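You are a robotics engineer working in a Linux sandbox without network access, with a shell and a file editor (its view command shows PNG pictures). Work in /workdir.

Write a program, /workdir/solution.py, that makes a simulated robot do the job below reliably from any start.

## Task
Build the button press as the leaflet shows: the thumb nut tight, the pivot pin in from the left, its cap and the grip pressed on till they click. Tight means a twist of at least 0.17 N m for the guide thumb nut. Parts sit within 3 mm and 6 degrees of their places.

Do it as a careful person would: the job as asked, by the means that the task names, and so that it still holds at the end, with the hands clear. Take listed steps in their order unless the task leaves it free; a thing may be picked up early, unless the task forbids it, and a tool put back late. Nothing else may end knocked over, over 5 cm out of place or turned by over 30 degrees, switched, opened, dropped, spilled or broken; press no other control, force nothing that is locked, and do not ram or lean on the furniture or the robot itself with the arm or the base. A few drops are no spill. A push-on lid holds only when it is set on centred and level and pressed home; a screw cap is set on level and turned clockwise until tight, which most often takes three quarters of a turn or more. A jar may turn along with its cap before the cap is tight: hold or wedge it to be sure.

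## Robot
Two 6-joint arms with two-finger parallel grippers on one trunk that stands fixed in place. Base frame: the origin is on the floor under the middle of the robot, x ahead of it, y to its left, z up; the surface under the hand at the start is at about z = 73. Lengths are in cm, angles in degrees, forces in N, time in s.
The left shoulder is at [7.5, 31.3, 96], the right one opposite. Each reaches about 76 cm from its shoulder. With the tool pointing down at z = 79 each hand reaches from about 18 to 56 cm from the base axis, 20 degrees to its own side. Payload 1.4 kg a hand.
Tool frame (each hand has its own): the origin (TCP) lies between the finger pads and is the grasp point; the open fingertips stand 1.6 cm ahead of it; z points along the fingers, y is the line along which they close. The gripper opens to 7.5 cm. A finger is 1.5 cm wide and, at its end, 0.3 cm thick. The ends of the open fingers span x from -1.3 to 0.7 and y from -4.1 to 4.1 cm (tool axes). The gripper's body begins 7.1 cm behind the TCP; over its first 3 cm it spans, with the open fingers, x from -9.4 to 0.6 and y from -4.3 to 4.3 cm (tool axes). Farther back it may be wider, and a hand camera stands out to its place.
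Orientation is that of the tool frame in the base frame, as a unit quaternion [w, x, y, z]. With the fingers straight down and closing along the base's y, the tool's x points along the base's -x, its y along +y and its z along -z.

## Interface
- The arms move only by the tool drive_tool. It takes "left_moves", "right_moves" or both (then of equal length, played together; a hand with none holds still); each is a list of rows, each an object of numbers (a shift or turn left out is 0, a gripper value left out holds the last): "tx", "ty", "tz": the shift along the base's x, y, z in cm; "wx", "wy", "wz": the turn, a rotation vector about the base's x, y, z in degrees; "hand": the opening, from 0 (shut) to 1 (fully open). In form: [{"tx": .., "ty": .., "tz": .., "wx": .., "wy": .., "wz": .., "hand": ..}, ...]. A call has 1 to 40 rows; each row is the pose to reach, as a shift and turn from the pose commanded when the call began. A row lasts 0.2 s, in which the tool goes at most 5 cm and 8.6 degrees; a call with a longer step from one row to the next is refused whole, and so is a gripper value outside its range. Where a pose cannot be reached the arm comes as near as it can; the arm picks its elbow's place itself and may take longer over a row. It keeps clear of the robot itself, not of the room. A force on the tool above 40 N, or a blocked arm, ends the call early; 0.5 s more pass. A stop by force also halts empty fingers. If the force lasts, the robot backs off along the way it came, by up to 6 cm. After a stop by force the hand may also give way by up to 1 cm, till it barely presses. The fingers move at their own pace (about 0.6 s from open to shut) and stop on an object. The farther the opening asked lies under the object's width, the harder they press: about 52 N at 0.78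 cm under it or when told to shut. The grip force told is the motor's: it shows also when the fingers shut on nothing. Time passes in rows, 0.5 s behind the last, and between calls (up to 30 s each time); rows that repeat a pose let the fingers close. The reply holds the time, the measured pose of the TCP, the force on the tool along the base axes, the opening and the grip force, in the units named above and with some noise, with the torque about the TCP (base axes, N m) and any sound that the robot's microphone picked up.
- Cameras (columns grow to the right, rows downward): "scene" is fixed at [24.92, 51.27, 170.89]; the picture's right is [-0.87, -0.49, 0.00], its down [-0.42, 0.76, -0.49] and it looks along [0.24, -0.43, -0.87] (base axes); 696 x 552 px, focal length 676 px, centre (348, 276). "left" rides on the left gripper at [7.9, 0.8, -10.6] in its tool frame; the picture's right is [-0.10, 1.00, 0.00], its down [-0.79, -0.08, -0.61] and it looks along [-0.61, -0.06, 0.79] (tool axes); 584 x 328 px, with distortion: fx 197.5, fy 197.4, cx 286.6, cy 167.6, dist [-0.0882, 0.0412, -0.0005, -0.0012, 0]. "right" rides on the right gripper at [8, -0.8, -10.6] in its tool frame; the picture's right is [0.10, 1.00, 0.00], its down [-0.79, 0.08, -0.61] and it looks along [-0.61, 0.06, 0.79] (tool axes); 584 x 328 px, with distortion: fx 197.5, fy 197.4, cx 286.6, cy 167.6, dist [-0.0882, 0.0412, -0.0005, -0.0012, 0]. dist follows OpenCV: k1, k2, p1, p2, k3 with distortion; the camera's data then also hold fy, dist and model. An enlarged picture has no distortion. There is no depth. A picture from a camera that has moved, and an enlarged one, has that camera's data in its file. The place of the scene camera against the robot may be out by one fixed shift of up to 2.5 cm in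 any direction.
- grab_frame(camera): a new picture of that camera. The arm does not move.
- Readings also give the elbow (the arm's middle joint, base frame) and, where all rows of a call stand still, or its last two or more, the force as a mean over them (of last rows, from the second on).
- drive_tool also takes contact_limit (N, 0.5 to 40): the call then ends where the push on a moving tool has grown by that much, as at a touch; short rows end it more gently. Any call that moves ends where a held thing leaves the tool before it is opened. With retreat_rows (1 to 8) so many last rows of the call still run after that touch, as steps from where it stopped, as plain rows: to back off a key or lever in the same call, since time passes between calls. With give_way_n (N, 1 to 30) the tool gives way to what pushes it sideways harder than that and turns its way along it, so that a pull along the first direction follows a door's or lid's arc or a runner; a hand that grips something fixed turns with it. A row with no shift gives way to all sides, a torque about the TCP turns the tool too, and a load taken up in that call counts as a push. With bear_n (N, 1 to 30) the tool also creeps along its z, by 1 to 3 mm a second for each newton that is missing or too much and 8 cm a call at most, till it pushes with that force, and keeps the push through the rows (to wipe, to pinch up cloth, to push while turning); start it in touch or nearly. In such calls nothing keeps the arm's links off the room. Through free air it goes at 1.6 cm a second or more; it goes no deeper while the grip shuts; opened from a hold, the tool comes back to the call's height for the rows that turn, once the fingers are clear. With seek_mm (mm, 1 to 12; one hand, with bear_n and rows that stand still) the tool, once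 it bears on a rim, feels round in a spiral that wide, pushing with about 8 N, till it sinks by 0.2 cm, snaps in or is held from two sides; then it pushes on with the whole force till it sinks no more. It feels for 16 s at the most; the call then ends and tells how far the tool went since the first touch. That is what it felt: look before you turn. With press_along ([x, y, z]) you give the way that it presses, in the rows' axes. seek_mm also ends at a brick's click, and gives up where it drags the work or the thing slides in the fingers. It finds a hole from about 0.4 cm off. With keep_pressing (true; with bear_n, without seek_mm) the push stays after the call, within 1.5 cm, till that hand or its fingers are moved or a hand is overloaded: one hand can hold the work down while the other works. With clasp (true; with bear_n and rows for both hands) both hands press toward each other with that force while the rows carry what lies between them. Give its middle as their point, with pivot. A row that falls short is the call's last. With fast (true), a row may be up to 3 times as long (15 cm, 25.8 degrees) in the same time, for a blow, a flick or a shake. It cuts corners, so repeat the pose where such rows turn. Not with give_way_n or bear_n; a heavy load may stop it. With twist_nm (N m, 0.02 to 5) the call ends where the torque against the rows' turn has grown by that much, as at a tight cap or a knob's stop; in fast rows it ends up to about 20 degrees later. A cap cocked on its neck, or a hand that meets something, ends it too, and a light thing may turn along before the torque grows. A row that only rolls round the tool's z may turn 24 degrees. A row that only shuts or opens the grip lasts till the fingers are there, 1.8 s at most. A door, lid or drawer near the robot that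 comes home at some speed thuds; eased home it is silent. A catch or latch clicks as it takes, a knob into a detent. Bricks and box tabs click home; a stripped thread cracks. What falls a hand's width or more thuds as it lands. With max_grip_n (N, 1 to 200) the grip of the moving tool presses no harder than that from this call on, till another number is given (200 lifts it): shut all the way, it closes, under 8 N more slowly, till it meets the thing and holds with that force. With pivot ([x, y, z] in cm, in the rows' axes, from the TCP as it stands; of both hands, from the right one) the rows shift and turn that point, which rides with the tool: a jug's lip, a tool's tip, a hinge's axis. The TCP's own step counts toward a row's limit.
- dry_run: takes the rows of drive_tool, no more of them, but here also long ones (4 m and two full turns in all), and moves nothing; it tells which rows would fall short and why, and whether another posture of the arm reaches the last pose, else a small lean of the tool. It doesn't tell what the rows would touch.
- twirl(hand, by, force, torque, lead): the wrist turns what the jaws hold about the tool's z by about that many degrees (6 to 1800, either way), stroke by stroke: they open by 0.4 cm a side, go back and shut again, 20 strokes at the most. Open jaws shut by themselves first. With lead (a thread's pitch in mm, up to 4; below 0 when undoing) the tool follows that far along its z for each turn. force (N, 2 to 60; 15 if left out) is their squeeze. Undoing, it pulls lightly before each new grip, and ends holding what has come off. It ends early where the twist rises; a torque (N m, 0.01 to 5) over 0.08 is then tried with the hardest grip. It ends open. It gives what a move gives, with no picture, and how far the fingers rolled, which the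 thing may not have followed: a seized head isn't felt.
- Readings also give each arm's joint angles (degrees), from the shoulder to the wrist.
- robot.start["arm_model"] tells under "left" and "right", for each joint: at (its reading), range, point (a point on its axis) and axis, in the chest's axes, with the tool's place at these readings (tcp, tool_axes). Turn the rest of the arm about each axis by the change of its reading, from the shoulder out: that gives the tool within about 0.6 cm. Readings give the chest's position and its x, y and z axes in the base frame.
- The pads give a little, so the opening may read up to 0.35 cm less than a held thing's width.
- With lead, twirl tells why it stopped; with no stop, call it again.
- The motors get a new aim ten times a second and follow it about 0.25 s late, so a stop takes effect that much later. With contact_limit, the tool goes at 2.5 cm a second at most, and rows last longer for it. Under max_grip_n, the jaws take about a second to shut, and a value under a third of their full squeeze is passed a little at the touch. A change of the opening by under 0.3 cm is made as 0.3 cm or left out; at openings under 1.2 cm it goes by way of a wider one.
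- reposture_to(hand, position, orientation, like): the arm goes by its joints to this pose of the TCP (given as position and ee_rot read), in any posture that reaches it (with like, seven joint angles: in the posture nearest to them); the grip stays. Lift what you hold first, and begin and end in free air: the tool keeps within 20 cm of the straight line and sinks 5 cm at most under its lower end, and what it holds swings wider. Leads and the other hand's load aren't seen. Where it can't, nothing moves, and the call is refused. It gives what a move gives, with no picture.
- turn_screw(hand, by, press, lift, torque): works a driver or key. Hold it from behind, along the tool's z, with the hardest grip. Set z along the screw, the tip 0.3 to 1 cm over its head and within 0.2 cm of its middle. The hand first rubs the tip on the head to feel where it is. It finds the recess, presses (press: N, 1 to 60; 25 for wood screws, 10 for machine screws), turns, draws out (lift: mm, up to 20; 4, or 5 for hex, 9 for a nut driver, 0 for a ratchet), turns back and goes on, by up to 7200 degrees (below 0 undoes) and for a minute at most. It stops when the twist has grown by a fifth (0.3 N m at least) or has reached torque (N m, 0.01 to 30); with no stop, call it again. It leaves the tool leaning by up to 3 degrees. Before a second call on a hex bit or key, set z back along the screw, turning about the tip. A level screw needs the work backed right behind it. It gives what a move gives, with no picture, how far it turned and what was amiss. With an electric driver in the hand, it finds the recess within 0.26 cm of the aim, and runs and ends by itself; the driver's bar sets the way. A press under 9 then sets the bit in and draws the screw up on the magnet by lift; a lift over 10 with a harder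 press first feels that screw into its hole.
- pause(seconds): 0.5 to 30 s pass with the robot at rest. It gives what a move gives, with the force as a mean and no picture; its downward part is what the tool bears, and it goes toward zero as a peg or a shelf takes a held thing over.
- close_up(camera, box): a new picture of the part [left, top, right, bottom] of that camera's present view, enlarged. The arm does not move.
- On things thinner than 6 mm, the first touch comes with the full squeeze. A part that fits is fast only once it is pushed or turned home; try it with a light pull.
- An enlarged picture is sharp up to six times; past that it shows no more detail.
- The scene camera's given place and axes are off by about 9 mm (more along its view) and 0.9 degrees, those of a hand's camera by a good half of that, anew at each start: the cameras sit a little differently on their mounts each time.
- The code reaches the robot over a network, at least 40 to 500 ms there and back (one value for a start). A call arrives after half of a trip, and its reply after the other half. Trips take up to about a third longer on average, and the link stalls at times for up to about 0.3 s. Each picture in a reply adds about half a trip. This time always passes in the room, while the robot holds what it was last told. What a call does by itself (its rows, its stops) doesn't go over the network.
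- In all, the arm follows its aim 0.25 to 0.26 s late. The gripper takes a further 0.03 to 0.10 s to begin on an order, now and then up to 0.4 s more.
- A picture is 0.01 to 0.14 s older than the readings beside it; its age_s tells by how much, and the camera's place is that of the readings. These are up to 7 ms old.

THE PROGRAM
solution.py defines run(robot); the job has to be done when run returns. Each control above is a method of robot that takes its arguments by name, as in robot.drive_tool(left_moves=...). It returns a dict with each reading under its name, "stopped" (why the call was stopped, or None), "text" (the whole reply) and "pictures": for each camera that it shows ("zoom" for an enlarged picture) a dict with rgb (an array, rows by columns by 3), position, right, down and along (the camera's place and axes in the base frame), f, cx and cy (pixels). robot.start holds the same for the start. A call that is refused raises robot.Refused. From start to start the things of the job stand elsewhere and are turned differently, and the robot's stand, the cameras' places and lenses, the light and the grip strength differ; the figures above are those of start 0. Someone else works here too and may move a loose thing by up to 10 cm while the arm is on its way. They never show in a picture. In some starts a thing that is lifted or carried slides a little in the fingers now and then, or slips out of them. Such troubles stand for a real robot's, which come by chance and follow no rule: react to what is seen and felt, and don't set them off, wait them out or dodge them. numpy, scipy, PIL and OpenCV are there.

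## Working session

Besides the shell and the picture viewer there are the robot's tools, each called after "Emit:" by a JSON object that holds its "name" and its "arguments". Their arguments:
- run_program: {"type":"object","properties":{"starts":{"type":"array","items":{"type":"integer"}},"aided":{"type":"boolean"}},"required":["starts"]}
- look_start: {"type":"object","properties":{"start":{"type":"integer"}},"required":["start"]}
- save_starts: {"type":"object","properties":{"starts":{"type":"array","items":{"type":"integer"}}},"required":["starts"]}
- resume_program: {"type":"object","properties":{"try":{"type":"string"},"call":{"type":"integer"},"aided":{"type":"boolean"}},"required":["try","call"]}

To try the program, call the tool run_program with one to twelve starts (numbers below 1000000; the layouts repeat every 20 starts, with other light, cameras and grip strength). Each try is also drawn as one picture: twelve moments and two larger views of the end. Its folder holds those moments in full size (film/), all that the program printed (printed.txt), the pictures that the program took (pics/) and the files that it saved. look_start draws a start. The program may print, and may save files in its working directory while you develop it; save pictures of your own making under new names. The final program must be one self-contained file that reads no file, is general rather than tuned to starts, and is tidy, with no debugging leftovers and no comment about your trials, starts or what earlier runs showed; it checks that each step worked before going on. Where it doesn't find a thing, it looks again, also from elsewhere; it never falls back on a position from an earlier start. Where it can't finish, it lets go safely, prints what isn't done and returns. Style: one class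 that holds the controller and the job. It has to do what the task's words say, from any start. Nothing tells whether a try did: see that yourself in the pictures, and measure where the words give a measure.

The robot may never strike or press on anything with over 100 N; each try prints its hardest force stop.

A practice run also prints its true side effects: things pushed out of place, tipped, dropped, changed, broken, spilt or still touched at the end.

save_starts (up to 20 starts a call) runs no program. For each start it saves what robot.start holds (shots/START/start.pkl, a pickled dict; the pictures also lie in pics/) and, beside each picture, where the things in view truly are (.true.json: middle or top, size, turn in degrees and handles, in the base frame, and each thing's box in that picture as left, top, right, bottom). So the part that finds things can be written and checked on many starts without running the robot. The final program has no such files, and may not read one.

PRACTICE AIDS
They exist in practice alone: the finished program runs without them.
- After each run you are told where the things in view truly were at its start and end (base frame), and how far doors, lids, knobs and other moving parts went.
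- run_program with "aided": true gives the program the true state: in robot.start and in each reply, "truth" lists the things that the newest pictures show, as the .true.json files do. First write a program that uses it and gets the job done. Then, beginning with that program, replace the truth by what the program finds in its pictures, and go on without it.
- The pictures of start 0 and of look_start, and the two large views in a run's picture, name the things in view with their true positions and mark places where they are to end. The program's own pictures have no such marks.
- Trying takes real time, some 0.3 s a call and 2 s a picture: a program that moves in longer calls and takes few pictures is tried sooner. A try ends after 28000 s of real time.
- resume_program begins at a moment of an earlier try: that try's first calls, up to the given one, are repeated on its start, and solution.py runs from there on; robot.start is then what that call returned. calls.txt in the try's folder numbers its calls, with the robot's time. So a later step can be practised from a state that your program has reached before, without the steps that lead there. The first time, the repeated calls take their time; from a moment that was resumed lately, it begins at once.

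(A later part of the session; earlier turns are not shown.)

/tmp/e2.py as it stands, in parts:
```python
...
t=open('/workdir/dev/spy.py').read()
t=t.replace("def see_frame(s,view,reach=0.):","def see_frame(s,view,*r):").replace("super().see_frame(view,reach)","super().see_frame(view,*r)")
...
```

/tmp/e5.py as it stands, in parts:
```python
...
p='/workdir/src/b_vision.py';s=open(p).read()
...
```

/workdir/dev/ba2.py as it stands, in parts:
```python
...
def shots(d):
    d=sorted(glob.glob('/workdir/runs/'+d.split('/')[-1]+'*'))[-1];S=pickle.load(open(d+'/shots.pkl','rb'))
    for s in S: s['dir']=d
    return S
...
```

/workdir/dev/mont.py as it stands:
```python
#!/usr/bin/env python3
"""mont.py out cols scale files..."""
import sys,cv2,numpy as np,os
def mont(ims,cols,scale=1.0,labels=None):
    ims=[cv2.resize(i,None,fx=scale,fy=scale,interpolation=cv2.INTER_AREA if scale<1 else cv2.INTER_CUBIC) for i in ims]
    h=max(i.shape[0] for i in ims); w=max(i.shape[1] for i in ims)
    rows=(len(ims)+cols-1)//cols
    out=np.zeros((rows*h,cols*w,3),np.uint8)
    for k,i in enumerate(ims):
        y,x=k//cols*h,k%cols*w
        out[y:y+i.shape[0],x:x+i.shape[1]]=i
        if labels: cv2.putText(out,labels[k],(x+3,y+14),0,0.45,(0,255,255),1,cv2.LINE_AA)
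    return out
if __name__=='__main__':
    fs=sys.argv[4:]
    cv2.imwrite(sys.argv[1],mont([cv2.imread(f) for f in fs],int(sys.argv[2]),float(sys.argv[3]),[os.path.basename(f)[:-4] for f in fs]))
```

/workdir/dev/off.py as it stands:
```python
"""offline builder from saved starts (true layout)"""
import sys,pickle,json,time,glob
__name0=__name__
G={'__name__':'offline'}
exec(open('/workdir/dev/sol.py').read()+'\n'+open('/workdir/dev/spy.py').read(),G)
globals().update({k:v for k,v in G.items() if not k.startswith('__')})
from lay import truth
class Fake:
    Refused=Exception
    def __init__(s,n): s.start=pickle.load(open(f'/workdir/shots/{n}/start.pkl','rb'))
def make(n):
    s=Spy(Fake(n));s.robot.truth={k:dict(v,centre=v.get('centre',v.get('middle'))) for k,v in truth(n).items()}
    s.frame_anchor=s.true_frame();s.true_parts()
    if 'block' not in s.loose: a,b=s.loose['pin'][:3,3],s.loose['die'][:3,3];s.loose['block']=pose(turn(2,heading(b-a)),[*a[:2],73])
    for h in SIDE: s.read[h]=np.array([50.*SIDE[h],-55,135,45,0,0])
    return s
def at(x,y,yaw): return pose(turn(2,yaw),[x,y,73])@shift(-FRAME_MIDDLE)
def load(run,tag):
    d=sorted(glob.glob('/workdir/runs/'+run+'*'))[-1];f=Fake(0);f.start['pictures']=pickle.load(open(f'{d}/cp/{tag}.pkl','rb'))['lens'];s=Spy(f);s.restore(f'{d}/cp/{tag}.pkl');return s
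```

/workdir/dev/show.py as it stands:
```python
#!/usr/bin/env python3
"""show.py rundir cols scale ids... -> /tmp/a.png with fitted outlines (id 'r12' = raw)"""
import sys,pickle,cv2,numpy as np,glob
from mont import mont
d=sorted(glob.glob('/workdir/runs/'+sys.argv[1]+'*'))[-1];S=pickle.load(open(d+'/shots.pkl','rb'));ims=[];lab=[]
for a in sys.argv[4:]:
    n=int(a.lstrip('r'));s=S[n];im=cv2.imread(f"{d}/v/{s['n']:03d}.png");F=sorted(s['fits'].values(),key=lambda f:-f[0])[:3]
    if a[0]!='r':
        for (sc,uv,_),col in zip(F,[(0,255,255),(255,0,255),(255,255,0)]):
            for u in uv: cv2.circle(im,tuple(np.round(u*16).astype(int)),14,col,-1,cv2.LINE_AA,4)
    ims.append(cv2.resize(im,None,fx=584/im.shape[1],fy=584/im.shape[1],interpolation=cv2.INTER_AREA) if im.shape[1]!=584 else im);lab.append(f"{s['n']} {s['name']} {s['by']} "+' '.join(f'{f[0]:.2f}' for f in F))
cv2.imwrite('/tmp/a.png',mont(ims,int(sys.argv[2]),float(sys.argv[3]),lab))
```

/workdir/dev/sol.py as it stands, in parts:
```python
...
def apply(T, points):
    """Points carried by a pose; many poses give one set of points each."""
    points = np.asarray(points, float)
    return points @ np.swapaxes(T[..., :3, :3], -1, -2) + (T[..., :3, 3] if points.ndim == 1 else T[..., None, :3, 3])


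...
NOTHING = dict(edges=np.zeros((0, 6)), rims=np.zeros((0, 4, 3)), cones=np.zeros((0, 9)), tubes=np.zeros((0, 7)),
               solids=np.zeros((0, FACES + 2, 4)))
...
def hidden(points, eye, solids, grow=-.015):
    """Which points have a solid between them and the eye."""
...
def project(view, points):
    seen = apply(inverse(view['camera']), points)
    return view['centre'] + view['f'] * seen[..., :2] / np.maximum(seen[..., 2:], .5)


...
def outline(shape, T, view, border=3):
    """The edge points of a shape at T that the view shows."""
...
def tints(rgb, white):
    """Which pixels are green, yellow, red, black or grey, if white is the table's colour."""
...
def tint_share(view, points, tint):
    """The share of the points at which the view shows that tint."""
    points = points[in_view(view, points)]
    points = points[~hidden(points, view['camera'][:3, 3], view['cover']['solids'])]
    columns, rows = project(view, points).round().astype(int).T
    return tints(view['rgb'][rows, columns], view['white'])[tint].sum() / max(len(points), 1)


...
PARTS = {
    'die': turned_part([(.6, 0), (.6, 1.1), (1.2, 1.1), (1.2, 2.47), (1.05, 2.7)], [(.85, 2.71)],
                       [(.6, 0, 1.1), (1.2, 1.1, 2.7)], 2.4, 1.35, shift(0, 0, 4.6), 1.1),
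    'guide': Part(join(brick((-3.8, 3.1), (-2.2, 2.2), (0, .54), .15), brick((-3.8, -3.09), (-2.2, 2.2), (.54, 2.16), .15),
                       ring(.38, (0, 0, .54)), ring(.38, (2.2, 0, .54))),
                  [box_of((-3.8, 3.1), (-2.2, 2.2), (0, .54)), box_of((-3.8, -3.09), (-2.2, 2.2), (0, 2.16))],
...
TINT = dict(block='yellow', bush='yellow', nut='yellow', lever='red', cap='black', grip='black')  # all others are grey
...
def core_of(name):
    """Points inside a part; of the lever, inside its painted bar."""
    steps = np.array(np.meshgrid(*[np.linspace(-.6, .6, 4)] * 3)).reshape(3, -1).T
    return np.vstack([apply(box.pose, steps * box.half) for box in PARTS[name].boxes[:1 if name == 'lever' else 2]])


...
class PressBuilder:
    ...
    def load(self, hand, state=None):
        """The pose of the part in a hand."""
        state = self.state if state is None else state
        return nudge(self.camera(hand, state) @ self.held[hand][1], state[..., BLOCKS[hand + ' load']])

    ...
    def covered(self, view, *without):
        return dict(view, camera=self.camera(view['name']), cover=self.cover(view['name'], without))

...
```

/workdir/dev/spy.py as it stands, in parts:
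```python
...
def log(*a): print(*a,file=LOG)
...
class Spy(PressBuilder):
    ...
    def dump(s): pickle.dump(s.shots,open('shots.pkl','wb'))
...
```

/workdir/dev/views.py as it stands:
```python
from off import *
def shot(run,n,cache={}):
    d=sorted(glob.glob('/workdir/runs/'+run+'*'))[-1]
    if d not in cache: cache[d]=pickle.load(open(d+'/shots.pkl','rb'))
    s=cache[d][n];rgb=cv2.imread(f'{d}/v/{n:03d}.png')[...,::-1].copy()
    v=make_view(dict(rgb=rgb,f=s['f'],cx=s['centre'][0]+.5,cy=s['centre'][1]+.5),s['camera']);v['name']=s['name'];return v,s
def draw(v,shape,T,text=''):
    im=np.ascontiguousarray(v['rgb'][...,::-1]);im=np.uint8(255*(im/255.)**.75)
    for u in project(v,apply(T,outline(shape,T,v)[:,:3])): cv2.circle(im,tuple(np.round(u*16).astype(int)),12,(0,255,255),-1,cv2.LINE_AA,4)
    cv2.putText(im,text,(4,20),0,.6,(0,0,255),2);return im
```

View /tmp/a.png

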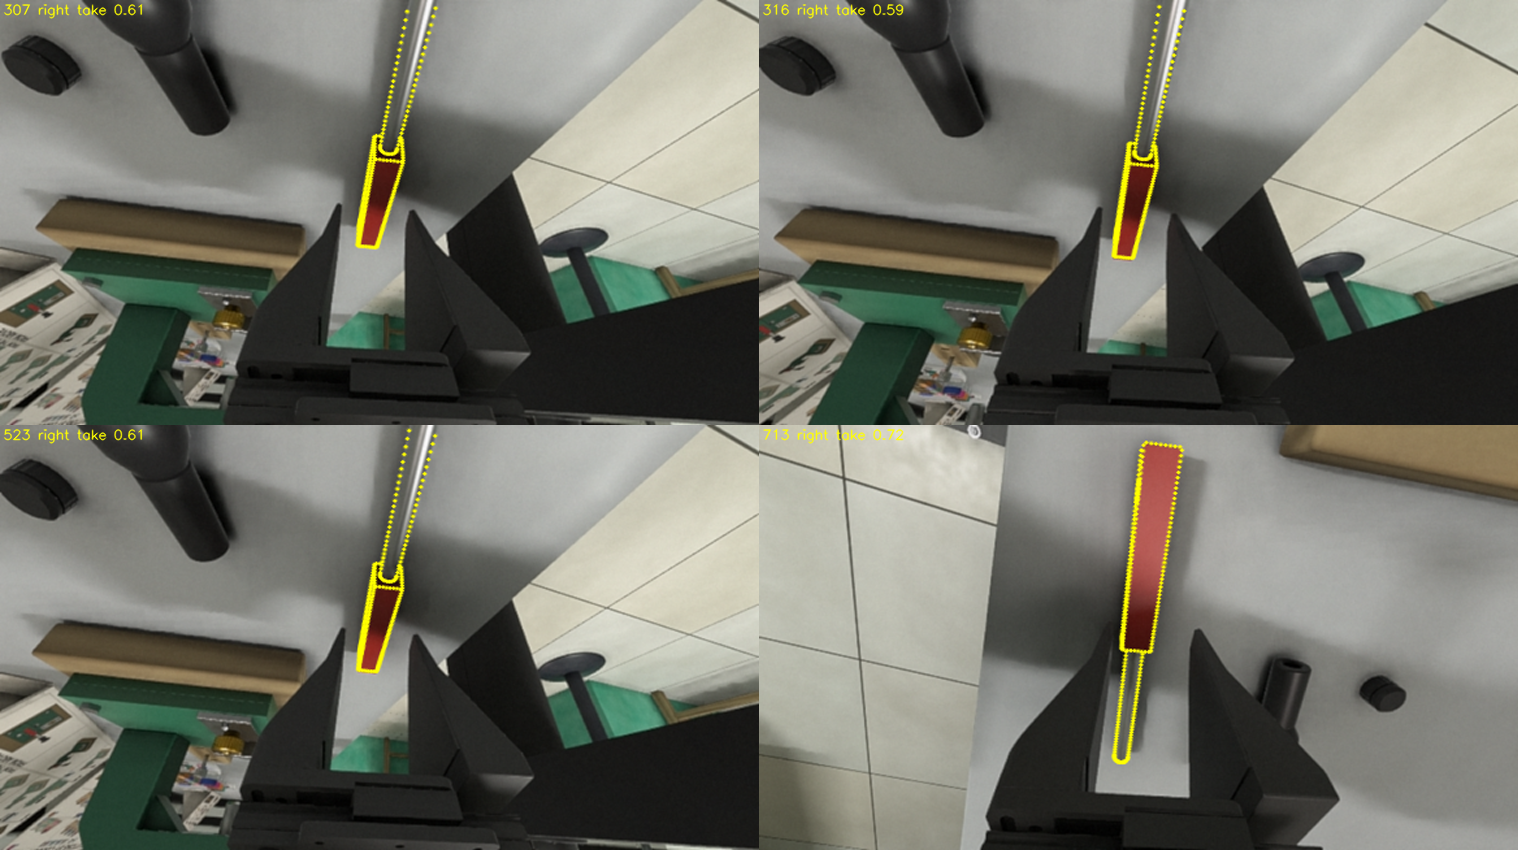

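```bash
cd /workdir; sed -n 60,235p src/e_find.py; grep -n "def tint\|def colour\|def shade" -A22 src/b_vision.py
```

```text
    def find_frame(self):
        for view in self.overviews():
            T, near = self.spot_frame(view) or (None, None)
            if T is None:
                continue
            if self.frame_anchor is None:
                self.frame_anchor = pose(turn(2, heading(T[:3, 0])), [*T[:2, 3], TABLE])
            else:
                self.unsettle_frame(2, 5, T)
            if self.see_frame(near, 2., T):
                return
        raise Trouble('the frame is nowhere to be seen')

    def fixtures_in(self, view):
        """The large things beyond the work that a view shows, such as the leaflet's stand, as tall boxes."""
        xs, ys = np.arange(58., 96), np.arange(-84., 84)
        grid = np.stack([*np.meshgrid(xs, ys), np.full((len(ys), len(xs)), self.level())], -1)
        busy = cv2.remap(clutter(view, .5 * scale_of(view)), np.float32(project(view, grid)), None, cv2.INTER_LINEAR) > BUSY
        busy &= ~hidden(grid.reshape(-1, 3), view['camera'][:3, 3], self.cover(view['name'])['solids'], 2.).reshape(busy.shape)
        busy = cv2.morphologyEx(np.uint8(busy), cv2.MORPH_CLOSE, np.ones((3, 3)))
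        _, labels, stats, _ = cv2.connectedComponentsWithStats(cv2.morphologyEx(busy, cv2.MORPH_OPEN, np.ones((4, 4))))
        strips = ((stats[:, 4] > 140)[labels] & (labels > 0)).reshape(-1, 6, len(xs)).any(1)
        fronts = grey_opening(np.where(strips.any(1), xs[strips.argmax(1)], 120), 3)
        return [box_of((x - 1, 130), (y - 1.5, y + 6.5), (TABLE, TABLE + 27)) for x, y in zip(fronts, ys[::6]) if x < 120]

    def see_surroundings(self):
        """Finds the table's front edge and the large things on it."""
        view, edge = self.covered(self.look('scene')), join(wire([(0, -60, 0), (0, 45, 0)], 1.))
        lines = [fit(edge, shift(x, 0, self.level()), view, trust_of(1, .01, .01, .01, .01, 1), (3, 2, 1)) for x in range(18, 33)]
        self.front = max([18] + [line.pose[0, 3] for line in lines if line.score > .4])
        self.fixtures = self.fixtures_in(view)

    def hints(self, view, near):
        """Points at which a view shows something small and unknown: the plainest first, or the nearest to some points."""
        view, scale = self.covered(view, *([] if near is None else ['frame'])), scale_of(view)
        busy = clutter(view, .7 * scale)
        peaks = np.argwhere((busy == cv2.dilate(busy, np.ones((int(2.5 * scale) | 1,) * 2))) & (busy > BUSY))
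        points = on_level(view, peaks[:, ::-1], self.level() + 1)
        depth = -distance(points, self.fixtures_in(view))
        rank = -busy[tuple(peaks.T)] if near is None else nearest(points, near) / 100
        order = np.argsort((depth > 0) + rank)
        sharp = np.linalg.norm(points - view['camera'][:3, 3], axis=1) < view['f'] / 3.6
        likely = on_table(points, 0 if near is None else 6) & (depth < 7) & sharp & (points[:, 0] > self.front)
        points = points[order][likely[order]]
        return points[~hidden(points, view['camera'][:3, 3], view['cover']['solids'], .5)]

    def ground(self, view, point):
        """The height of what a thing rests on where a view shows the point."""
        for x, y, (_, top) in (ARM, PLATE, WOOD):
            local = apply(inverse(self.frame()), on_level(view, project(view, point), self.level() + top + 1))
            if x[0] < local[0] < x[1] and y[0] < local[1] < y[1] and view['camera'][2, 3] > self.level() + top + 1:
                return self.level() + top
        return self.level()

    def match_at(self, name, view, point, rests):
        """The worth and the pose of the best match of a part that rests in one of these ways where a view shows the point."""
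        part, middle, fits = PARTS[name], middle_of(name), []
        for rest in rests:
            centre = on_level(view, project(view, point), apply(rest, middle)[2])
            yaws = [0] if is_round(name, rest) else np.arange(0, 180 if name == 'block' else 360, 12 - size_of(name) // 3)
            poses = shift(centre * [1, 1, 0]) @ pose(turn(2, yaws)) @ rest
            trust = level_trust(rest, 1, .01 if len(yaws) == 1 else 8)
            match = search(part.shape, poses, view, .5 * size_of(name) + 1, trust, middle, True, 3, 3 if len(yaws) == 1 else 6)
            swings = [[swung(match.pose, core_of(name).mean(0), half + a) for a in (0, -4, 4)]
                      for half in (0, 180) if len(yaws) > 1 and match.score > .3]
            matches = [match] + [search(part.shape, swing, view, 1.5, trust, middle, True) for swing in swings]
            fits += [(self.worth(name, match, view) * self.credit(name, match, view), levelled(rest, match.pose))
                     for match in matches]
        return max(fits, key=lambda found: found[0])

    def credit(self, name, match, view):
        """How far a new match is believed: less if it is much hidden, stands in a pattern or borrows the frame's edges."""
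        part, T = PARTS[name], match.pose
        if match.score < .3:
            return 0.
        whole = len(outline(part.shape, T, dict(view, cover=NOTHING), -999))
        if name in IN_BLOCK and T[2, 2] > .9:
            return min(1, 2 * match.count / whole)
        crowd = crowding(view, apply(T, corners_of(part.boxes)), self.level())
        borrowed = shared_edges(view, part.shape, T, FRAME_SHAPE, self.frame())
        return min(1, 1.25 * match.count / whole) * min(1, 1.15 - 2.5 * crowd) * min(1, 1.1 - borrowed)

    def worth(self, name, match, view):
        """A match's score: less if its colour is wrong or it sticks in the frame, more for the coil, which never fits closely."""
        core = apply(match.pose, core_of(name))
        tint = max(tint_share(view, core, TINT.get(name, 'grey')), .5 * tint_share(view, core, 'grey') * (name == 'cap'))
        inside = distance(apply(match.pose, [box.pose[:3, 3] for box in PARTS[name].boxes] + [(0, -15, 1)] * (name == 'lever')),
                          boxes_at(self.frame(), FRAME_BOXES)).min() < 0
        return match.score * min(1, tint / .6, match.count / 40, 1 - .5 * inside) * (1.25 if name == 'spring' else 1)

    def identify(self, camera, points, rests, on_frame=False):
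        """Looks closely at points and takes note of the things there; rests tells how each that is sought may rest."""
        eye, found = self.camera(camera)[:3, 3], []
        for point in points:
            sure = {name: T for name, (worth, T) in self.sort_out(found).items() if worth > SURE}
            if len(sure) == len(rests):
                break
            if any(hidden(point[None], eye, moved(T, PARTS[name].shape)['solids'], .6)[0] for name, T in sure.items()):
                continue
            near = self.covered(self.look(camera, point, 12 if {'lever', 'block'} & set(rests) - set(sure) else 8))
            column, row = project(near, point).astype(int)
            reach = int(3.5 * near['f'] / np.linalg.norm(point - eye))
            shown = tints(near['rgb'][max(row - reach, 0):row + reach, max(column - reach, 0):column + reach], near['white'])
            ground = shift(0, 0, self.ground(near, point) if on_frame else self.level())
            found += [(*self.match_at(name, near, point, ground @ rests[name]), name) for name in rests
                      if shown[TINT.get(name, 'grey')].sum() > .02 * reach ** 2]
        for name, (worth, self.loose[name]) in self.sort_out(found).items():
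            if name != 'block' and (on_frame or camera in SIDE or worth < .55):
                self.unsure.append(name)
                self.faint.add(name)

    def sort_out(self, found):
        """Of matches (worth, pose, name), the best likely one of each thing such that no two overlap."""
        chosen, taken = {}, [box for name, T in self.loose.items() if name != 'block' for box in boxes_at(T, PARTS[name].boxes)]
        for worth, T, name in sorted(found, key=lambda entry: -entry[0] * size_of(entry[2]) ** .15):
            refuted = any(other == name and np.linalg.norm(point - T[:3, 3]) < 1.5 for other, point in self.refuted)
            if (worth > LIKELY and name not in chosen and not refuted and T[0, 3] > self.front
                    and distance(apply(T, core_of(name)), taken).min() > .1):
                chosen[name] = worth, T
                taken += boxes_at(T, PARTS[name].boxes)
        return chosen

    def missing(self):
        known = [*self.loose, *self.seated, *(name for name, _ in self.held.values())]
        return [name for name in PARTS if name not in known]

    def whereabouts(self, any_way):
        """Where the missing things were last seen, if they may lie in any way."""
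        return [self.last_seen.get(name, WORK_AREA.mean(0)) for name in self.missing()] if any_way else None

    def seek(self, view, near=None):
        """Takes note of the missing things that a view shows: as they are laid out, or lying in any way near some points."""
        camera, eye = view['name'], view['camera'][:3, 3]
        if 'block' in self.missing():
            points = self.patches(view, 'yellow', 2)
            points = points[~hidden(points, eye, self.cover(camera)['solids'], .5)]
            self.identify(camera, points[:5], dict(block=RESTS['block'][:1]))
        standing = {name: [shift(0, 0, rise)] for name, rise in IN_BLOCK.items() if name in self.missing()}
        if standing and 'block' in self.loose:
            holes = apply(self.loose['block'], BLOCK_HOLES)
            self.identify(camera, holes[in_view(view, holes)], standing)
        rests = {name: RESTS[name][:1 if near is None else None] for name in self.missing()
                 if name != 'block' and (near is not None or name not in IN_BLOCK)}
        if rests:
            self.identify(camera, self.hints(view, near)[:20 + 3 * len(rests)], rests, near is not None)

    def shows(self, view, name):
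        """Whether a loose thing's place is open to a view."""
        points = apply(self.loose[name], core_of(name))
        points = points[points[:, 2] >= np.median(points[:, 2])]
        solids = self.cover(view['name'], [name, 'block', *IN_BLOCK])['solids']
        return (in_view(view, points, 10) & ~hidden(points, view['camera'][:3, 3], solids, .8)).mean() > .8

    def glance(self, view):
        """Checks the loose things that a view shows, and forgets those that are gone."""
        for name in [name for name in self.loose if self.shows(view, name)]:
            T = self.loose[name]
            seen = self.see_loose(name, T, self.look(view['name'], apply(T, middle_of(name)), 3 + .6 * size_of(name)), 1.5)
            if seen is not None:
                self.loose[name] = levelled(T, seen)
            elif name not in self.faint:
                self.forget(name)

    def forget(self, name):
        """Takes note that a thing is not where it was."""
        self.last_seen[name] = apply(self.place_of(name), middle_of(name))
        self.held = {hand: load for hand, load in self.held.items() if load[0] != name}
        self.fast.discard(name)
        self.focus_on(None)
        for places in (self.loose, self.seated):
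            places.pop(name, None)

    def refute(self, name):
        """Takes note that what looked like a part is something else."""
        self.refuted.append((name, self.loose.pop(name)[:3, 3]))
284:def tints(rgb, white):
285-    """Which pixels are green, yellow, red, black or grey, if white is the table's colour."""
286-    r, g, b = np.moveaxis((np.float32(rgb) + 4) / (white + 4), -1, 0)
287-    masks = dict(green=(g > 1.22 * r) & (g > 1.04 * b), yellow=(r > 1.25 * b) & (g > 1.12 * b) & (r > .95 * g),
288-                 red=(r > 1.3 * g) & (g < 1.15 * b))
289-    plain = ~(masks['green'] | masks['yellow'] | masks['red'])
290-    return dict(masks, black=~masks['green'] & (r + g + b < 2.1) & (r - b < .15), grey=plain)
291-
292-
293:def tint_share(view, points, tint):
294-    """The share of the points at which the view shows that tint."""
295-    points = points[in_view(view, points)]
296-    points = points[~hidden(points, view['camera'][:3, 3], view['cover']['solids'])]
297-    columns, rows = project(view, points).round().astype(int).T
298-    return tints(view['rgb'][rows, columns], view['white'])[tint].sum() / max(len(points), 1)
299-
300-
301-def clutter(view, pixels):
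302-    """Strength of the edges that run in more than one direction within that many pixels."""
303-    xx, xy, yy = np.moveaxis(view['tensor'], -1, 0)
304-    weight = strength(view, np.sqrt(xx + yy) / 1.5) ** 2 / (xx + yy + 1e-12)
305-    xx, xy, yy = (cv2.GaussianBlur(product * weight, (0, 0), pixels) for product in (xx, xy, yy))
306-    return (xx + yy) / 2 - np.hypot((xx - yy) / 2, xy)
307-
308-
309-def crowding(view, points, level):
310-    """The share of sharp edges on the table that a view shows around some points, where nothing known lies."""
311-    cm = view['f'] / np.linalg.norm(points.mean(0) - view['camera'][:3, 3])
312-    inside = cv2.fillConvexPoly(np.ones(view['size'][::-1], np.uint8), cv2.convexHull(np.int32(project(view, points))), 0)
313-    around = np.argwhere(np.abs(cv2.distanceTransform(inside, cv2.DIST_L2, 3) / cm - 1.7) < 1.2)
314-    around = around[::len(around) // 1500 + 1]
315-    around = around[~hidden(on_level(view, around[:, ::-1], level + .1), view['camera'][:3, 3], view['cover']['solids'], .5)]
```

```bash
cd /workdir/dev; grep -n "v\['id'\]=dict" spy.py | cut -c150-600; cat > t6.py <<'E'
from views import *
s=load('067_start261','ram')
for n in (307,316,523,713):
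    v,sh=shot('067_start261',n);v['white']=s.white['right'];v['cover']=NOTHING
    k=len(PARTS['lever'].shape['edges']);T=v['camera']@sh['fits'][k][2]
    core=apply(T,core_of('lever'));c,r=project(v,core).round().astype(int).T
    px=v['rgb'][r,c];t=tints(px,v['white'])
    print(n,v['white'],{k:m.mean().round(2) for k,m in t.items()},px[::7].tolist())
    s.read=dict(sh['read']);s.gap=dict(sh['gap']);w=s.covered(dict(v),'lever');w['camera']=v['camera']
    print('  hidden',hidden(core,v['camera'][:3,3],w['cover']['solids']).mean(),len(outline(PARTS['lever'].shape,T,w)),tint_share(w,core,'red'),T[:3,3])
E
python t6.py
```

```text
ct(s.gap),read=dict(s.read),mounts=s.mounts,frame=None if s.frame_anchor is None else s.frame(),truth=dict(s.robot.truth),held={h:(n,inverse(s.camera(h))@s.load(h)) for h,(n,_) in s.held.items()},seated=dict(s.seated))
307 [157. 158. 154.] {'green': np.float64(0.0), 'yellow': np.float64(0.92), 'red': np.float64(0.19), 'black': np.float64(0.0), 'grey': np.float64(0.0)} [[79, 23, 18], [74, 24, 19], [77, 27, 21], [67, 22, 18], [64, 24, 18], [127, 36, 28], [123, 36, 28], [143, 43, 35], [140, 42, 35], [144, 43, 35]]
  hidden 0.0 279 0.1875 [ 31.79 -24.4   72.73]
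316 [157. 158. 154.] {'green': np.float64(0.0), 'yellow': np.float64(0.95), 'red': np.float64(0.19), 'black': np.float64(0.0), 'grey': np.float64(0.0)} [[92, 26, 21], [81, 24, 20], [88, 26, 21], [69, 21, 15], [70, 24, 19], [117, 32, 27], [108, 33, 27], [136, 40, 32], [135, 41, 34], [140, 41, 34]]
  hidden 0.0 282 0.1875 [ 31.68 -24.2   72.34]
523 [157. 158. 154.] {'green': np.float64(0.0), 'yellow': np.float64(0.94), 'red': np.float64(0.3), 'black': np.float64(0.0), 'grey': np.float64(0.0)} [[79, 23, 18], [73, 24, 19], [74, 25, 21], [67, 22, 18], [65, 24, 20], [125, 35, 28], [122, 36, 29], [141, 41, 34], [138, 40, 32], [149, 45, 37]]
  hidden 0.0 282 0.296875 [ 31.69 -24.28  72.41]
713 [157. 158. 154.] {'green': np.float64(0.0), 'yellow': np.float64(0.09), 'red': np.float64(0.95), 'black': np.float64(0.0), 'grey': np.float64(0.0)} [[93, 38, 34], [80, 20, 17], [86, 25, 21], [160, 75, 69], [167, 81, 75], [181, 91, 85], [183, 94, 88], [178, 90, 84], [180, 90, 84], [177, 88, 82]]
  hidden 0.0 284 0.953125 [ 31.84 -24.43  72.86]
```

```bash
cd /workdir/dev; cat > t7.py <<'E'
from views import *
import re,collections
from multiprocessing import Pool
def new(rgb,white):
    t=tints(rgb,white);r,g,b=np.moveaxis((np.float32(rgb)+4)/(white+4),-1,0)
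    return dict(t,red=(r>1.3*g)&(g-b<.3*(r-b)))
def one(d):
    out=[]
    try: log=open(d+'/log.txt').read();S=pickle.load(open(d+'/shots.pkl','rb'));W=pickle.load(open(d+'/cp/ready.pkl','rb'))['white']
    except Exception: return out
    for n,name,sc,res in re.findall(r'v(\d+) (\w+) loose ([\d.]+) (\S+)',log):
        n=int(n)
        if n>=len(S) or float(sc)<.45: continue
        sh=S[n];k=len(PARTS[name].shape['edges'])
        if k not in sh['fits']: continue
        rgb=cv2.imread(f'{d}/v/{n:03d}.png')
        if rgb is None: continue
        rgb=rgb[...,::-1];P=apply(sh['fits'][k][2],core_of(name));u=(P[:,:2]/P[:,2:]*sh['f']+sh['centre']).round().astype(int)
        u=u[((u>=0)&(u<rgb.shape[1::-1])).all(1)]
        if len(u)<10: continue
        px=rgb[u[:,1],u[:,0]];t=TINT.get(name,'grey');w=W[sh['name']]
        out.append((name,sh['name']=='scene',d[8:],n,float(sc),res=='None',tints(px,w)[t].mean(),new(px,w)[t].mean(),new(px,w)['red'].mean(),np.median(px,0),w,sh['by']))
    return out
if __name__=='__main__':
    with Pool(6) as p: R=sum(p.map(one,sorted(glob.glob('../runs/0[56][0-9]_*'))),[])
    pickle.dump(R,open('/tmp/t7.pkl','wb'))
    G=collections.defaultdict(list)
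    for r in R: G[r[:2]].append(r)
    for k in sorted(G):
        a=np.array([r[6:9] for r in G[k]]);print(k,len(a),'rejected',sum(r[5] for r in G[k]),'old q0,1,5',np.percentile(a[:,0],[0,1,5]),'new',np.percentile(a[:,1],[0,1,5]),'red q99',np.percentile(a[:,2],99).round(2))
    for r in R:
        if r[5] or (r[7]<.45): print(*[round(x,2) if isinstance(x,float) else x for x in r])
E
python t7.py 2>&1 | cut -c1-170 | head -110
```

```text
('block', True) 1166 rejected 0 old q0,1,5 [0.69 0.81 0.88] new [0.69 0.81 0.88] red q99 0.02
('bush', False) 200 rejected 3 old q0,1,5 [0.   0.01 0.98] new [0.   0.01 0.98] red q99 0.09
('bush', True) 698 rejected 0 old q0,1,5 [0.64 0.64 0.88] new [0.64 0.64 0.88] red q99 0.06
('cap', False) 228 rejected 0 old q0,1,5 [0.33 0.84 0.92] new [0.33 0.84 0.92] red q99 0.0
('cap', True) 978 rejected 0 old q0,1,5 [0.59 0.72 0.95] new [0.59 0.72 0.95] red q99 0.0
('die', False) 334 rejected 45 old q0,1,5 [0. 0. 0.] new [0. 0. 0.] red q99 1.0
('die', True) 395 rejected 0 old q0,1,5 [0.29 0.3  0.32] new [0.29 0.3  0.32] red q99 0.0
('grip', False) 252 rejected 0 old q0,1,5 [0.79 0.9  0.98] new [0.79 0.9  0.98] red q99 0.0
('grip', True) 1107 rejected 0 old q0,1,5 [0.88 0.88 0.92] new [0.88 0.88 0.92] red q99 0.01
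('guide', False) 290 rejected 0 old q0,1,5 [0.96 1.   1.  ] new [0.96 1.   1.  ] red q99 0.0
('guide', True) 514 rejected 0 old q0,1,5 [0.98 0.99 1.  ] new [0.98 0.99 1.  ] red q99 0.0
('lever', False) 330 rejected 3 old q0,1,5 [0.19 0.3  0.59] new [0.89 0.94 1.  ] red q99 1.0
('lever', True) 808 rejected 12 old q0,1,5 [0.19 0.33 0.56] new [0.92 0.95 1.  ] red q99 1.0
('nut', False) 216 rejected 0 old q0,1,5 [0.59 0.81 0.95] new [0.59 0.81 0.95] red q99 0.03
('nut', True) 539 rejected 0 old q0,1,5 [0.35 0.35 0.98] new [0.35 0.35 0.98] red q99 0.04
('pin', False) 210 rejected 0 old q0,1,5 [0.41 0.44 0.48] new [0.41 0.44 0.48] red q99 0.0
('pin', True) 1050 rejected 0 old q0,1,5 [0.41 0.43 0.44] new [0.41 0.43 0.44] red q99 0.0
('ram', False) 190 rejected 0 old q0,1,5 [0.71 0.72 0.79] new [0.71 0.72 0.79] red q99 0.0
('ram', True) 919 rejected 0 old q0,1,5 [0.62 0.73 0.79] new [0.62 0.73 0.79] red q99 0.0
('spring', False) 216 rejected 0 old q0,1,5 [0.75 0.88 0.98] new [0.75 0.88 0.98] red q99 0.0
('spring', True) 796 rejected 0 old q0,1,5 [0.89 0.92 0.97] new [0.89 0.92 0.97] red q99 0.02
nut True 052_start110 95 0.76 False 0.36 0.36 0.0 [254.5 254.  245.5] [202. 217. 216.] glance
nut True 052_start110 108 0.77 False 0.35 0.35 0.0 [254.5 255.  246. ] [202. 217. 216.] glance
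nut True 052_start110 121 0.76 False 0.35 0.35 0.0 [255.  255.  245.5] [202. 217. 216.] glance
nut True 052_start110 134 0.76 False 0.35 0.35 0.0 [255. 255. 246.] [202. 217. 216.] glance
nut True 052_start110 147 0.77 False 0.35 0.35 0.0 [255.  254.  245.5] [202. 217. 216.] glance
nut True 052_start110 179 0.76 False 0.35 0.35 0.0 [255.  254.5 246. ] [202. 217. 216.] glance
nut True 052_start110 207 0.75 False 0.35 0.35 0.0 [255.  255.  245.5] [202. 217. 216.] glance
bush False 052_start110 254 0.73 True 0.05 0.05 0.0 [ 89. 100.  99.] [121. 132. 132.] take
bush False 052_start110 255 0.75 True 0.06 0.06 0.0 [87.  98.5 98.5] [121. 132. 132.] take
die True 052_start124 60 0.76 False 0.41 0.41 0.0 [109. 100.  80.] [180. 190. 198.] glance
die True 052_start124 77 0.77 False 0.41 0.41 0.0 [108. 100.  79.] [180. 190. 198.] glance
die True 052_start124 90 0.76 False 0.4 0.4 0.0 [108.5  99.   79. ] [180. 190. 198.] glance
die True 052_start124 103 0.74 False 0.4 0.4 0.0 [108.  99.  79.] [180. 190. 198.] glance
die False 052_start124 141 0.68 False 0.36 0.36 0.0 [89. 79. 62.] [184. 193. 195.] take
die False 052_start124 142 0.65 False 0.34 0.34 0.0 [89. 80. 63.] [184. 193. 195.] take
pin True 052_start142 80 0.67 False 0.45 0.45 0.0 [121. 114.  89.] [165.  172.5 175. ] glance
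pin True 052_start142 96 0.66 False 0.45 0.45 0.0 [122. 115.  91.] [165.  172.5 175. ] glance
pin True 052_start142 109 0.67 False 0.45 0.45 0.0 [121.5 116.   90. ] [165.  172.5 175. ] glance
pin True 052_start142 121 0.67 False 0.45 0.45 0.0 [121.5 115.5  90. ] [165.  172.5 175. ] glance
die False 052_start142 127 0.71 False 0.33 0.33 0.0 [68. 60. 42.] [183. 183. 179.] take
die False 052_start142 128 0.67 False 0.34 0.34 0.0 [62.  54.  37.5] [183. 183. 179.] take
pin True 052_start142 157 0.65 False 0.45 0.45 0.0 [119.5 114.5  89. ] [165.  172.5 175. ] glance
pin True 052_start142 183 0.65 False 0.45 0.45 0.0 [120.  114.5  90.5] [165.  172.5 175. ] glance
pin True 052_start142 213 0.65 False 0.45 0.45 0.0 [119.5 114.5  89. ] [165.  172.5 175. ] glance
pin True 052_start142 234 0.65 False 0.45 0.45 0.0 [119.5 114.   89. ] [165.  172.5 175. ] glance
pin True 052_start142 259 0.64 False 0.45 0.45 0.0 [119.  114.5  89. ] [165.  172.5 175. ] glance
pin True 052_start142 312 0.64 False 0.45 0.45 0.0 [120.  113.5  90. ] [165.  172.5 175. ] glance
pin True 052_start142 338 0.64 False 0.45 0.45 0.0 [120.5 114.   89.5] [165.  172.5 175. ] glance
pin False 052_start143 311 0.53 False 0.41 0.41 0.0 [110.  102.5  78. ] [170. 179. 177.] take
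pin False 052_start143 312 0.52 False 0.42 0.42 0.0 [116.5 109.5  83.5] [170. 179. 177.] take
die False 052_start145 474 0.5 False 0.42 0.42 0.0 [77. 74. 59.] [133. 139. 131.] take
die True 052_start147 38 0.84 False 0.4 0.4 0.0 [94. 88. 68.] [133. 142. 143.] glance
pin True 052_start147 39 0.72 False 0.43 0.43 0.0 [114.  117.5  94.5] [133. 142. 143.] glance
die True 052_start147 55 0.84 False 0.4 0.4 0.0 [93. 88. 68.] [133. 142. 143.] glance
pin True 052_start147 56 0.72 False 0.43 0.43 0.0 [116.  117.5  93.5] [133. 142. 143.] glance
die True 052_start147 71 0.84 False 0.4 0.4 0.0 [94. 87. 67.] [133. 142. 143.] glance
pin True 052_start147 72 0.71 False 0.43 0.43 0.0 [114.  117.5  93.5] [133. 142. 143.] glance
die True 052_start147 87 0.84 False 0.4 0.4 0.0 [93. 87. 68.] [133. 142. 143.] glance
pin True 052_start147 88 0.71 False 0.43 0.43 0.0 [115.5 117.   94. ] [133. 142. 143.] glance
pin True 052_start147 99 0.71 False 0.44 0.44 0.0 [118.  117.   95.5] [133. 142. 143.] glance
pin True 052_start147 127 0.72 False 0.43 0.43 0.0 [117.  116.5  96. ] [133. 142. 143.] glance
pin True 052_start147 183 0.73 False 0.44 0.44 0.0 [120. 115.  94.] [133. 142. 143.] glance
pin True 052_start147 209 0.73 False 0.44 0.44 0.0 [119.5 114.5  94. ] [133. 142. 143.] glance
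pin True 052_start147 238 0.73 False 0.44 0.44 0.0 [120.5 114.5  93.5] [133. 142. 143.] glance
pin True 052_start147 270 0.73 False 0.43 0.43 0.0 [115.5 115.   96. ] [133. 142. 143.] glance
die False 052_start149 125 0.73 False 0.39 0.39 0.0 [79. 69. 52.] [129. 130. 124.] take
die False 052_start149 126 0.72 False 0.34 0.34 0.0 [78. 68. 51.] [129. 130. 124.] take
die True 052_start151 66 0.81 False 0.45 0.45 0.0 [69.  65.5 43. ] [129. 135. 127.] glance
die True 052_start151 83 0.81 False 0.45 0.45 0.0 [68.5 65.  43. ] [129. 135. 127.] glance
die True 052_start151 100 0.82 False 0.45 0.45 0.0 [69.  65.5 43. ] [129. 135. 127.] glance
lever True 052_start151 106 0.69 True 0.22 1.0 1.0 [123.5  39.   31. ] [129. 135. 127.] glance
die True 052_start151 140 0.8 False 0.45 0.45 0.0 [69. 65. 42.] [129. 135. 127.] glance
die True 052_start151 159 0.81 False 0.45 0.45 0.0 [69. 65. 42.] [129. 135. 127.] glance
die True 052_start151 173 0.81 False 0.45 0.45 0.0 [69. 66. 42.] [129. 135. 127.] glance
die False 052_start154 261 0.62 False 0.32 0.32 0.0 [74. 65. 46.] [136. 136. 128.] take
die False 052_start154 262 0.61 False 0.33 0.33 0.0 [73.5 64.  46. ] [136. 136. 128.] take
die False 052_start159 124 0.6 False 0.39 0.39 0.0 [88.  81.5 66.5] [155. 162. 160.] take
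die False 052_start159 125 0.56 False 0.41 0.41 0.0 [75. 69. 55.] [155. 162. 160.] take
die True 055_start145 80 0.65 False 0.34 0.34 0.0 [98.5 90.  67. ] [137. 141. 134.] glance
die True 055_start145 95 0.63 False 0.34 0.34 0.0 [98.  90.5 67. ] [137. 141. 134.] glance
die True 055_start145 107 0.63 False 0.33 0.33 0.0 [99.5 90.  67.5] [137. 141. 134.] glance
die False 055_start145 110 0.67 False 0.4 0.4 0.0 [82.  78.5 63.5] [135. 143. 140.] take
die False 055_start145 111 0.64 False 0.41 0.41 0.0 [67. 63. 49.] [135. 143. 140.] take
die True 055_start160 35 0.83 False 0.32 0.32 0.0 [80.  80.  61.5] [142.  151.  152.5] glance
die True 055_start160 51 0.83 False 0.32 0.32 0.0 [79.  79.5 61. ] [142.  151.  152.5] glance
die True 055_start160 66 0.83 False 0.32 0.32 0.0 [80. 79. 61.] [142.  151.  152.5] glance
die True 055_start160 89 0.84 False 0.32 0.32 0.0 [81. 80. 64.] [142.  151.  152.5] glance
pin True 055_start160 226 0.73 False 0.45 0.45 0.0 [ 98.5 104.   85.5] [142.  151.  152.5] glance
cap False 055_start160 740 0.5 False 0.33 0.33 0.0 [77. 79. 80.] [105. 111. 109.] take
die False 055_start161 109 0.58 False 0.38 0.38 0.0 [58.  53.  40.5] [146. 150. 139.] take
die False 055_start161 110 0.56 False 0.42 0.42 0.0 [55.  53.5 42. ] [146. 150. 139.] take
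pin True 055_start161 127 0.69 False 0.45 0.45 0.0 [90.  83.5 58.5] [140.  146.  137.5] glance
pin True 055_start161 210 0.69 False 0.45 0.45 0.0 [90. 84. 59.] [140.  146.  137.5] glance
pin True 055_start161 222 0.69 False 0.44 0.44 0.0 [90.  82.  57.5] [140.  146.  137.5] glance
pin True 055_start161 262 0.68 False 0.45 0.45 0.0 [90.  83.  58.5] [140.  146.  137.5] glance
pin True 055_start161 284 0.69 False 0.45 0.45 0.0 [89.5 83.5 58.5] [140.  146.  137.5] glance
pin True 055_start161 309 0.7 False 0.45 0.45 0.0 [89.5 83.5 58.5] [140.  146.  137.5] glance
pin True 055_start161 362 0.7 False 0.45 0.45 0.0 [90.  83.5 58. ] [140.  146.  137.5] glance
pin True 055_start161 388 0.7 False 0.45 0.45 0.0 [90.  83.5 57.5] [140.  146.  137.5] glance
pin False 055_start166 376 0.57 False 0.44 0.44 0.0 [94. 96. 72.] [126. 128. 125.] take
die True 055_start168 113 0.7 False 0.34 0.34 0.0 [69.  67.5 59. ] [114. 130. 135.] glance
die True 055_start168 121 0.7 False 0.34 0.34 0.0 [68. 69. 59.] [114. 130. 135.] glance
die True 055_start168 144 0.69 False 0.34 0.34 0.0 [68.  68.5 59. ] [114. 130. 135.] glance
die True 055_start168 156 0.7 False 0.34 0.34 0.0 [68. 68. 60.] [114. 130. 135.] glance
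die True 055_start168 168 0.71 False 0.34 0.34 0.0 [68. 67. 59.] [114. 130. 135.] glance
die True 055_start168 177 0.7 False 0.35 0.35 0.0 [69.5 69.  59. ] [114. 130. 135.] glance
die True 055_start168 185 0.71 False 0.34 0.34 0.0 [69. 69. 59.] [114. 130. 135.] glance
die True 055_start168 193 0.71 False 0.34 0.34 0.0 [69.5 70.  60. ] [114. 130. 135.] glance
die False 055_start168 198 0.82 True 0.0 0.0 1.0 [69. 71. 73.] [54.  85.5 67.5] take
```

```bash
cd /workdir/dev; python - <<'E'
import pickle,numpy as np,collections
R=pickle.load(open('/tmp/t7.pkl','rb'))
c=collections.OrderedDict()
for r in R:
    if r[5]: c.setdefault((r[2],r[0],r[1]),[]).append(r)
for k,v in c.items(): print(k,len(v),[(r[3],r[4],round(r[6],2),round(r[7],2)) for r in v[:3]],v[0][9],v[0][10],v[0][11])
E
cd ..; grep -h "loose [0-9.]* None" runs/06*/log.txt | awk '{print $2, ($4>0.45?"hi":"lo")}' | sort | uniq -c; grep -c "refute" runs/06*/log.txt | grep -v ":0"
```

```text
('052_start110', 'bush', False) 2 [(254, 0.73, np.float64(0.05), np.float64(0.05)), (255, 0.75, np.float64(0.06), np.float64(0.06))] [ 89. 100.  99.] [121. 132. 132.] take
('052_start151', 'lever', True) 1 [(106, 0.69, np.float64(0.22), np.float64(1.0))] [123.5  39.   31. ] [129. 135. 127.] glance
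('055_start168', 'die', False) 45 [(198, 0.82, np.float64(0.0), np.float64(0.0)), (210, 0.81, np.float64(0.0), np.float64(0.0)), (222, 0.82, np.float64(0.0), np.float64(0.0))] [69. 71. 73.] [54.  85.5 67.5] take
('060_start210', 'bush', False) 1 [(257, 0.56, np.float64(0.0), np.float64(0.0))] [105. 114. 111.] [145. 151. 148.] take
('064_start231', 'lever', True) 11 [(109, 0.64, np.float64(0.41), np.float64(1.0)), (141, 0.65, np.float64(0.33), np.float64(1.0)), (157, 0.65, np.float64(0.33), np.float64(1.0))] [157.5  42.   28.5] [162. 138. 114.] glance
('067_start261', 'lever', False) 3 [(307, 0.61, np.float64(0.19), np.float64(1.0)), (316, 0.59, np.float64(0.19), np.float64(1.0)), (523, 0.61, np.float64(0.3), np.float64(1.0))] [79. 26. 21.] [157. 158. 154.] take
      5 block lo
      1 bush hi
     13 bush lo
      7 cap lo
      7 die lo
      1 grip lo
     10 guide lo
     14 lever hi
      4 lever lo
      1 nut lo
      8 pin lo
      8 ram lo
     10 spring lo
runs/060_start181/log.txt:2
runs/060_start195/log.txt:1
runs/060_start196/log.txt:2
runs/060_start198/log.txt:1
runs/062_start204/log.txt:1
runs/062_start208/log.txt:1
runs/063_start208/log.txt:1
runs/063_start225/log.txt:1
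runs/067_start261/log.txt:2
runs/067_start270/log.txt:1
```

```bash
cd /workdir/dev; python show.py 052_start110 2 1 254 255; cp /tmp/a.png /tmp/b.png; python show.py 060_start210 2 1 257 256; python -c "
import cv2,numpy as np
cv2.imwrite('/tmp/a.png',np.vstack([cv2.imread('/tmp/b.png'),cv2.imread('/tmp/a.png')[:, :1168]]))"; grep -n -B6 -A6 "v257 bush" ../runs/060_start210/log.txt | cut -c1-160; grep -B6 -A4 refute ../runs/067_start270/log.txt | cut -c1-170
```

```text
288-   v254 lever loose 0.54 [-0.01  0.06 -0.03]
289-   v255 cap loose 0.59 [-0.03  0.06 -0.04]
290-   v256 grip loose 0.78 [ 0.    0.05 -0.04]
291-[#556 t=1269 real=1920 cpu=213] survey 10 pics; sought [] errors {} frame [ 48.75  -9.12 -82.99] ([48.4, -9.3], -83.0, 0)
292-[#556 t=1269 real=1920 cpu=213] STEP bush
293-[#556 t=1269 real=1920 cpu=213] plan bush left 35 w 2.8 skew 0 cost 0.4 None
294:   v257 bush loose 0.56 None
295-   v258 bush loose 0.87 [-0.61 -0.36 -0.01]
296-   v259 left held False 0.26 [-0.03  0.08 -0.07] [ 0.05 -0.03  0.05]
297-[#566 t=1292 real=1931 cpu=214] take left bush True gap 2.67 [ -3.  15. 145. -14.   7.  10.]
298-   v260 left frame ok 0.68 [ 0.12  0.01  0.01 -0.02  0.01 -0.07]
299-   v261 left held True 0.82 [-0.08 -0.08  0.04] [-0.54  0.63 -0.01]
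300-   v262 right frame ok 0.74 [-0.05  0.03 -0.01  0.   -0.    0.03]
   v15 left frame ok 0.60 [-0.05  0.09 -0.01 -0.01  0.    0.11]
   v16 scene frame ok 0.59 [-0.  0.  0.  0. -0.  0.]
[#31 t=90 real=143 cpu=24] take_bearings [] None
   v18 scene frame ok 0.59 [-0.  0.  0.  0. -0.  0.]
[#73 t=204 real=657 cpu=112] inspect_loose ['spring'] None
[#75 t=208 real=662 cpu=112] inspect_loose ['bush'] None
[#80 t=222 real=679 cpu=115] refute ['guide'] None
[#80 t=222 real=679 cpu=115] inspect_loose ['guide'] None
[#83 t=233 real=685 cpu=115] inspect_loose ['ram'] None
[#93 t=257 real=730 cpu=123] inspect_loose ['cap'] None
[#95 t=260 real=734 cpu=123] inspect_loose ['nut'] None
```

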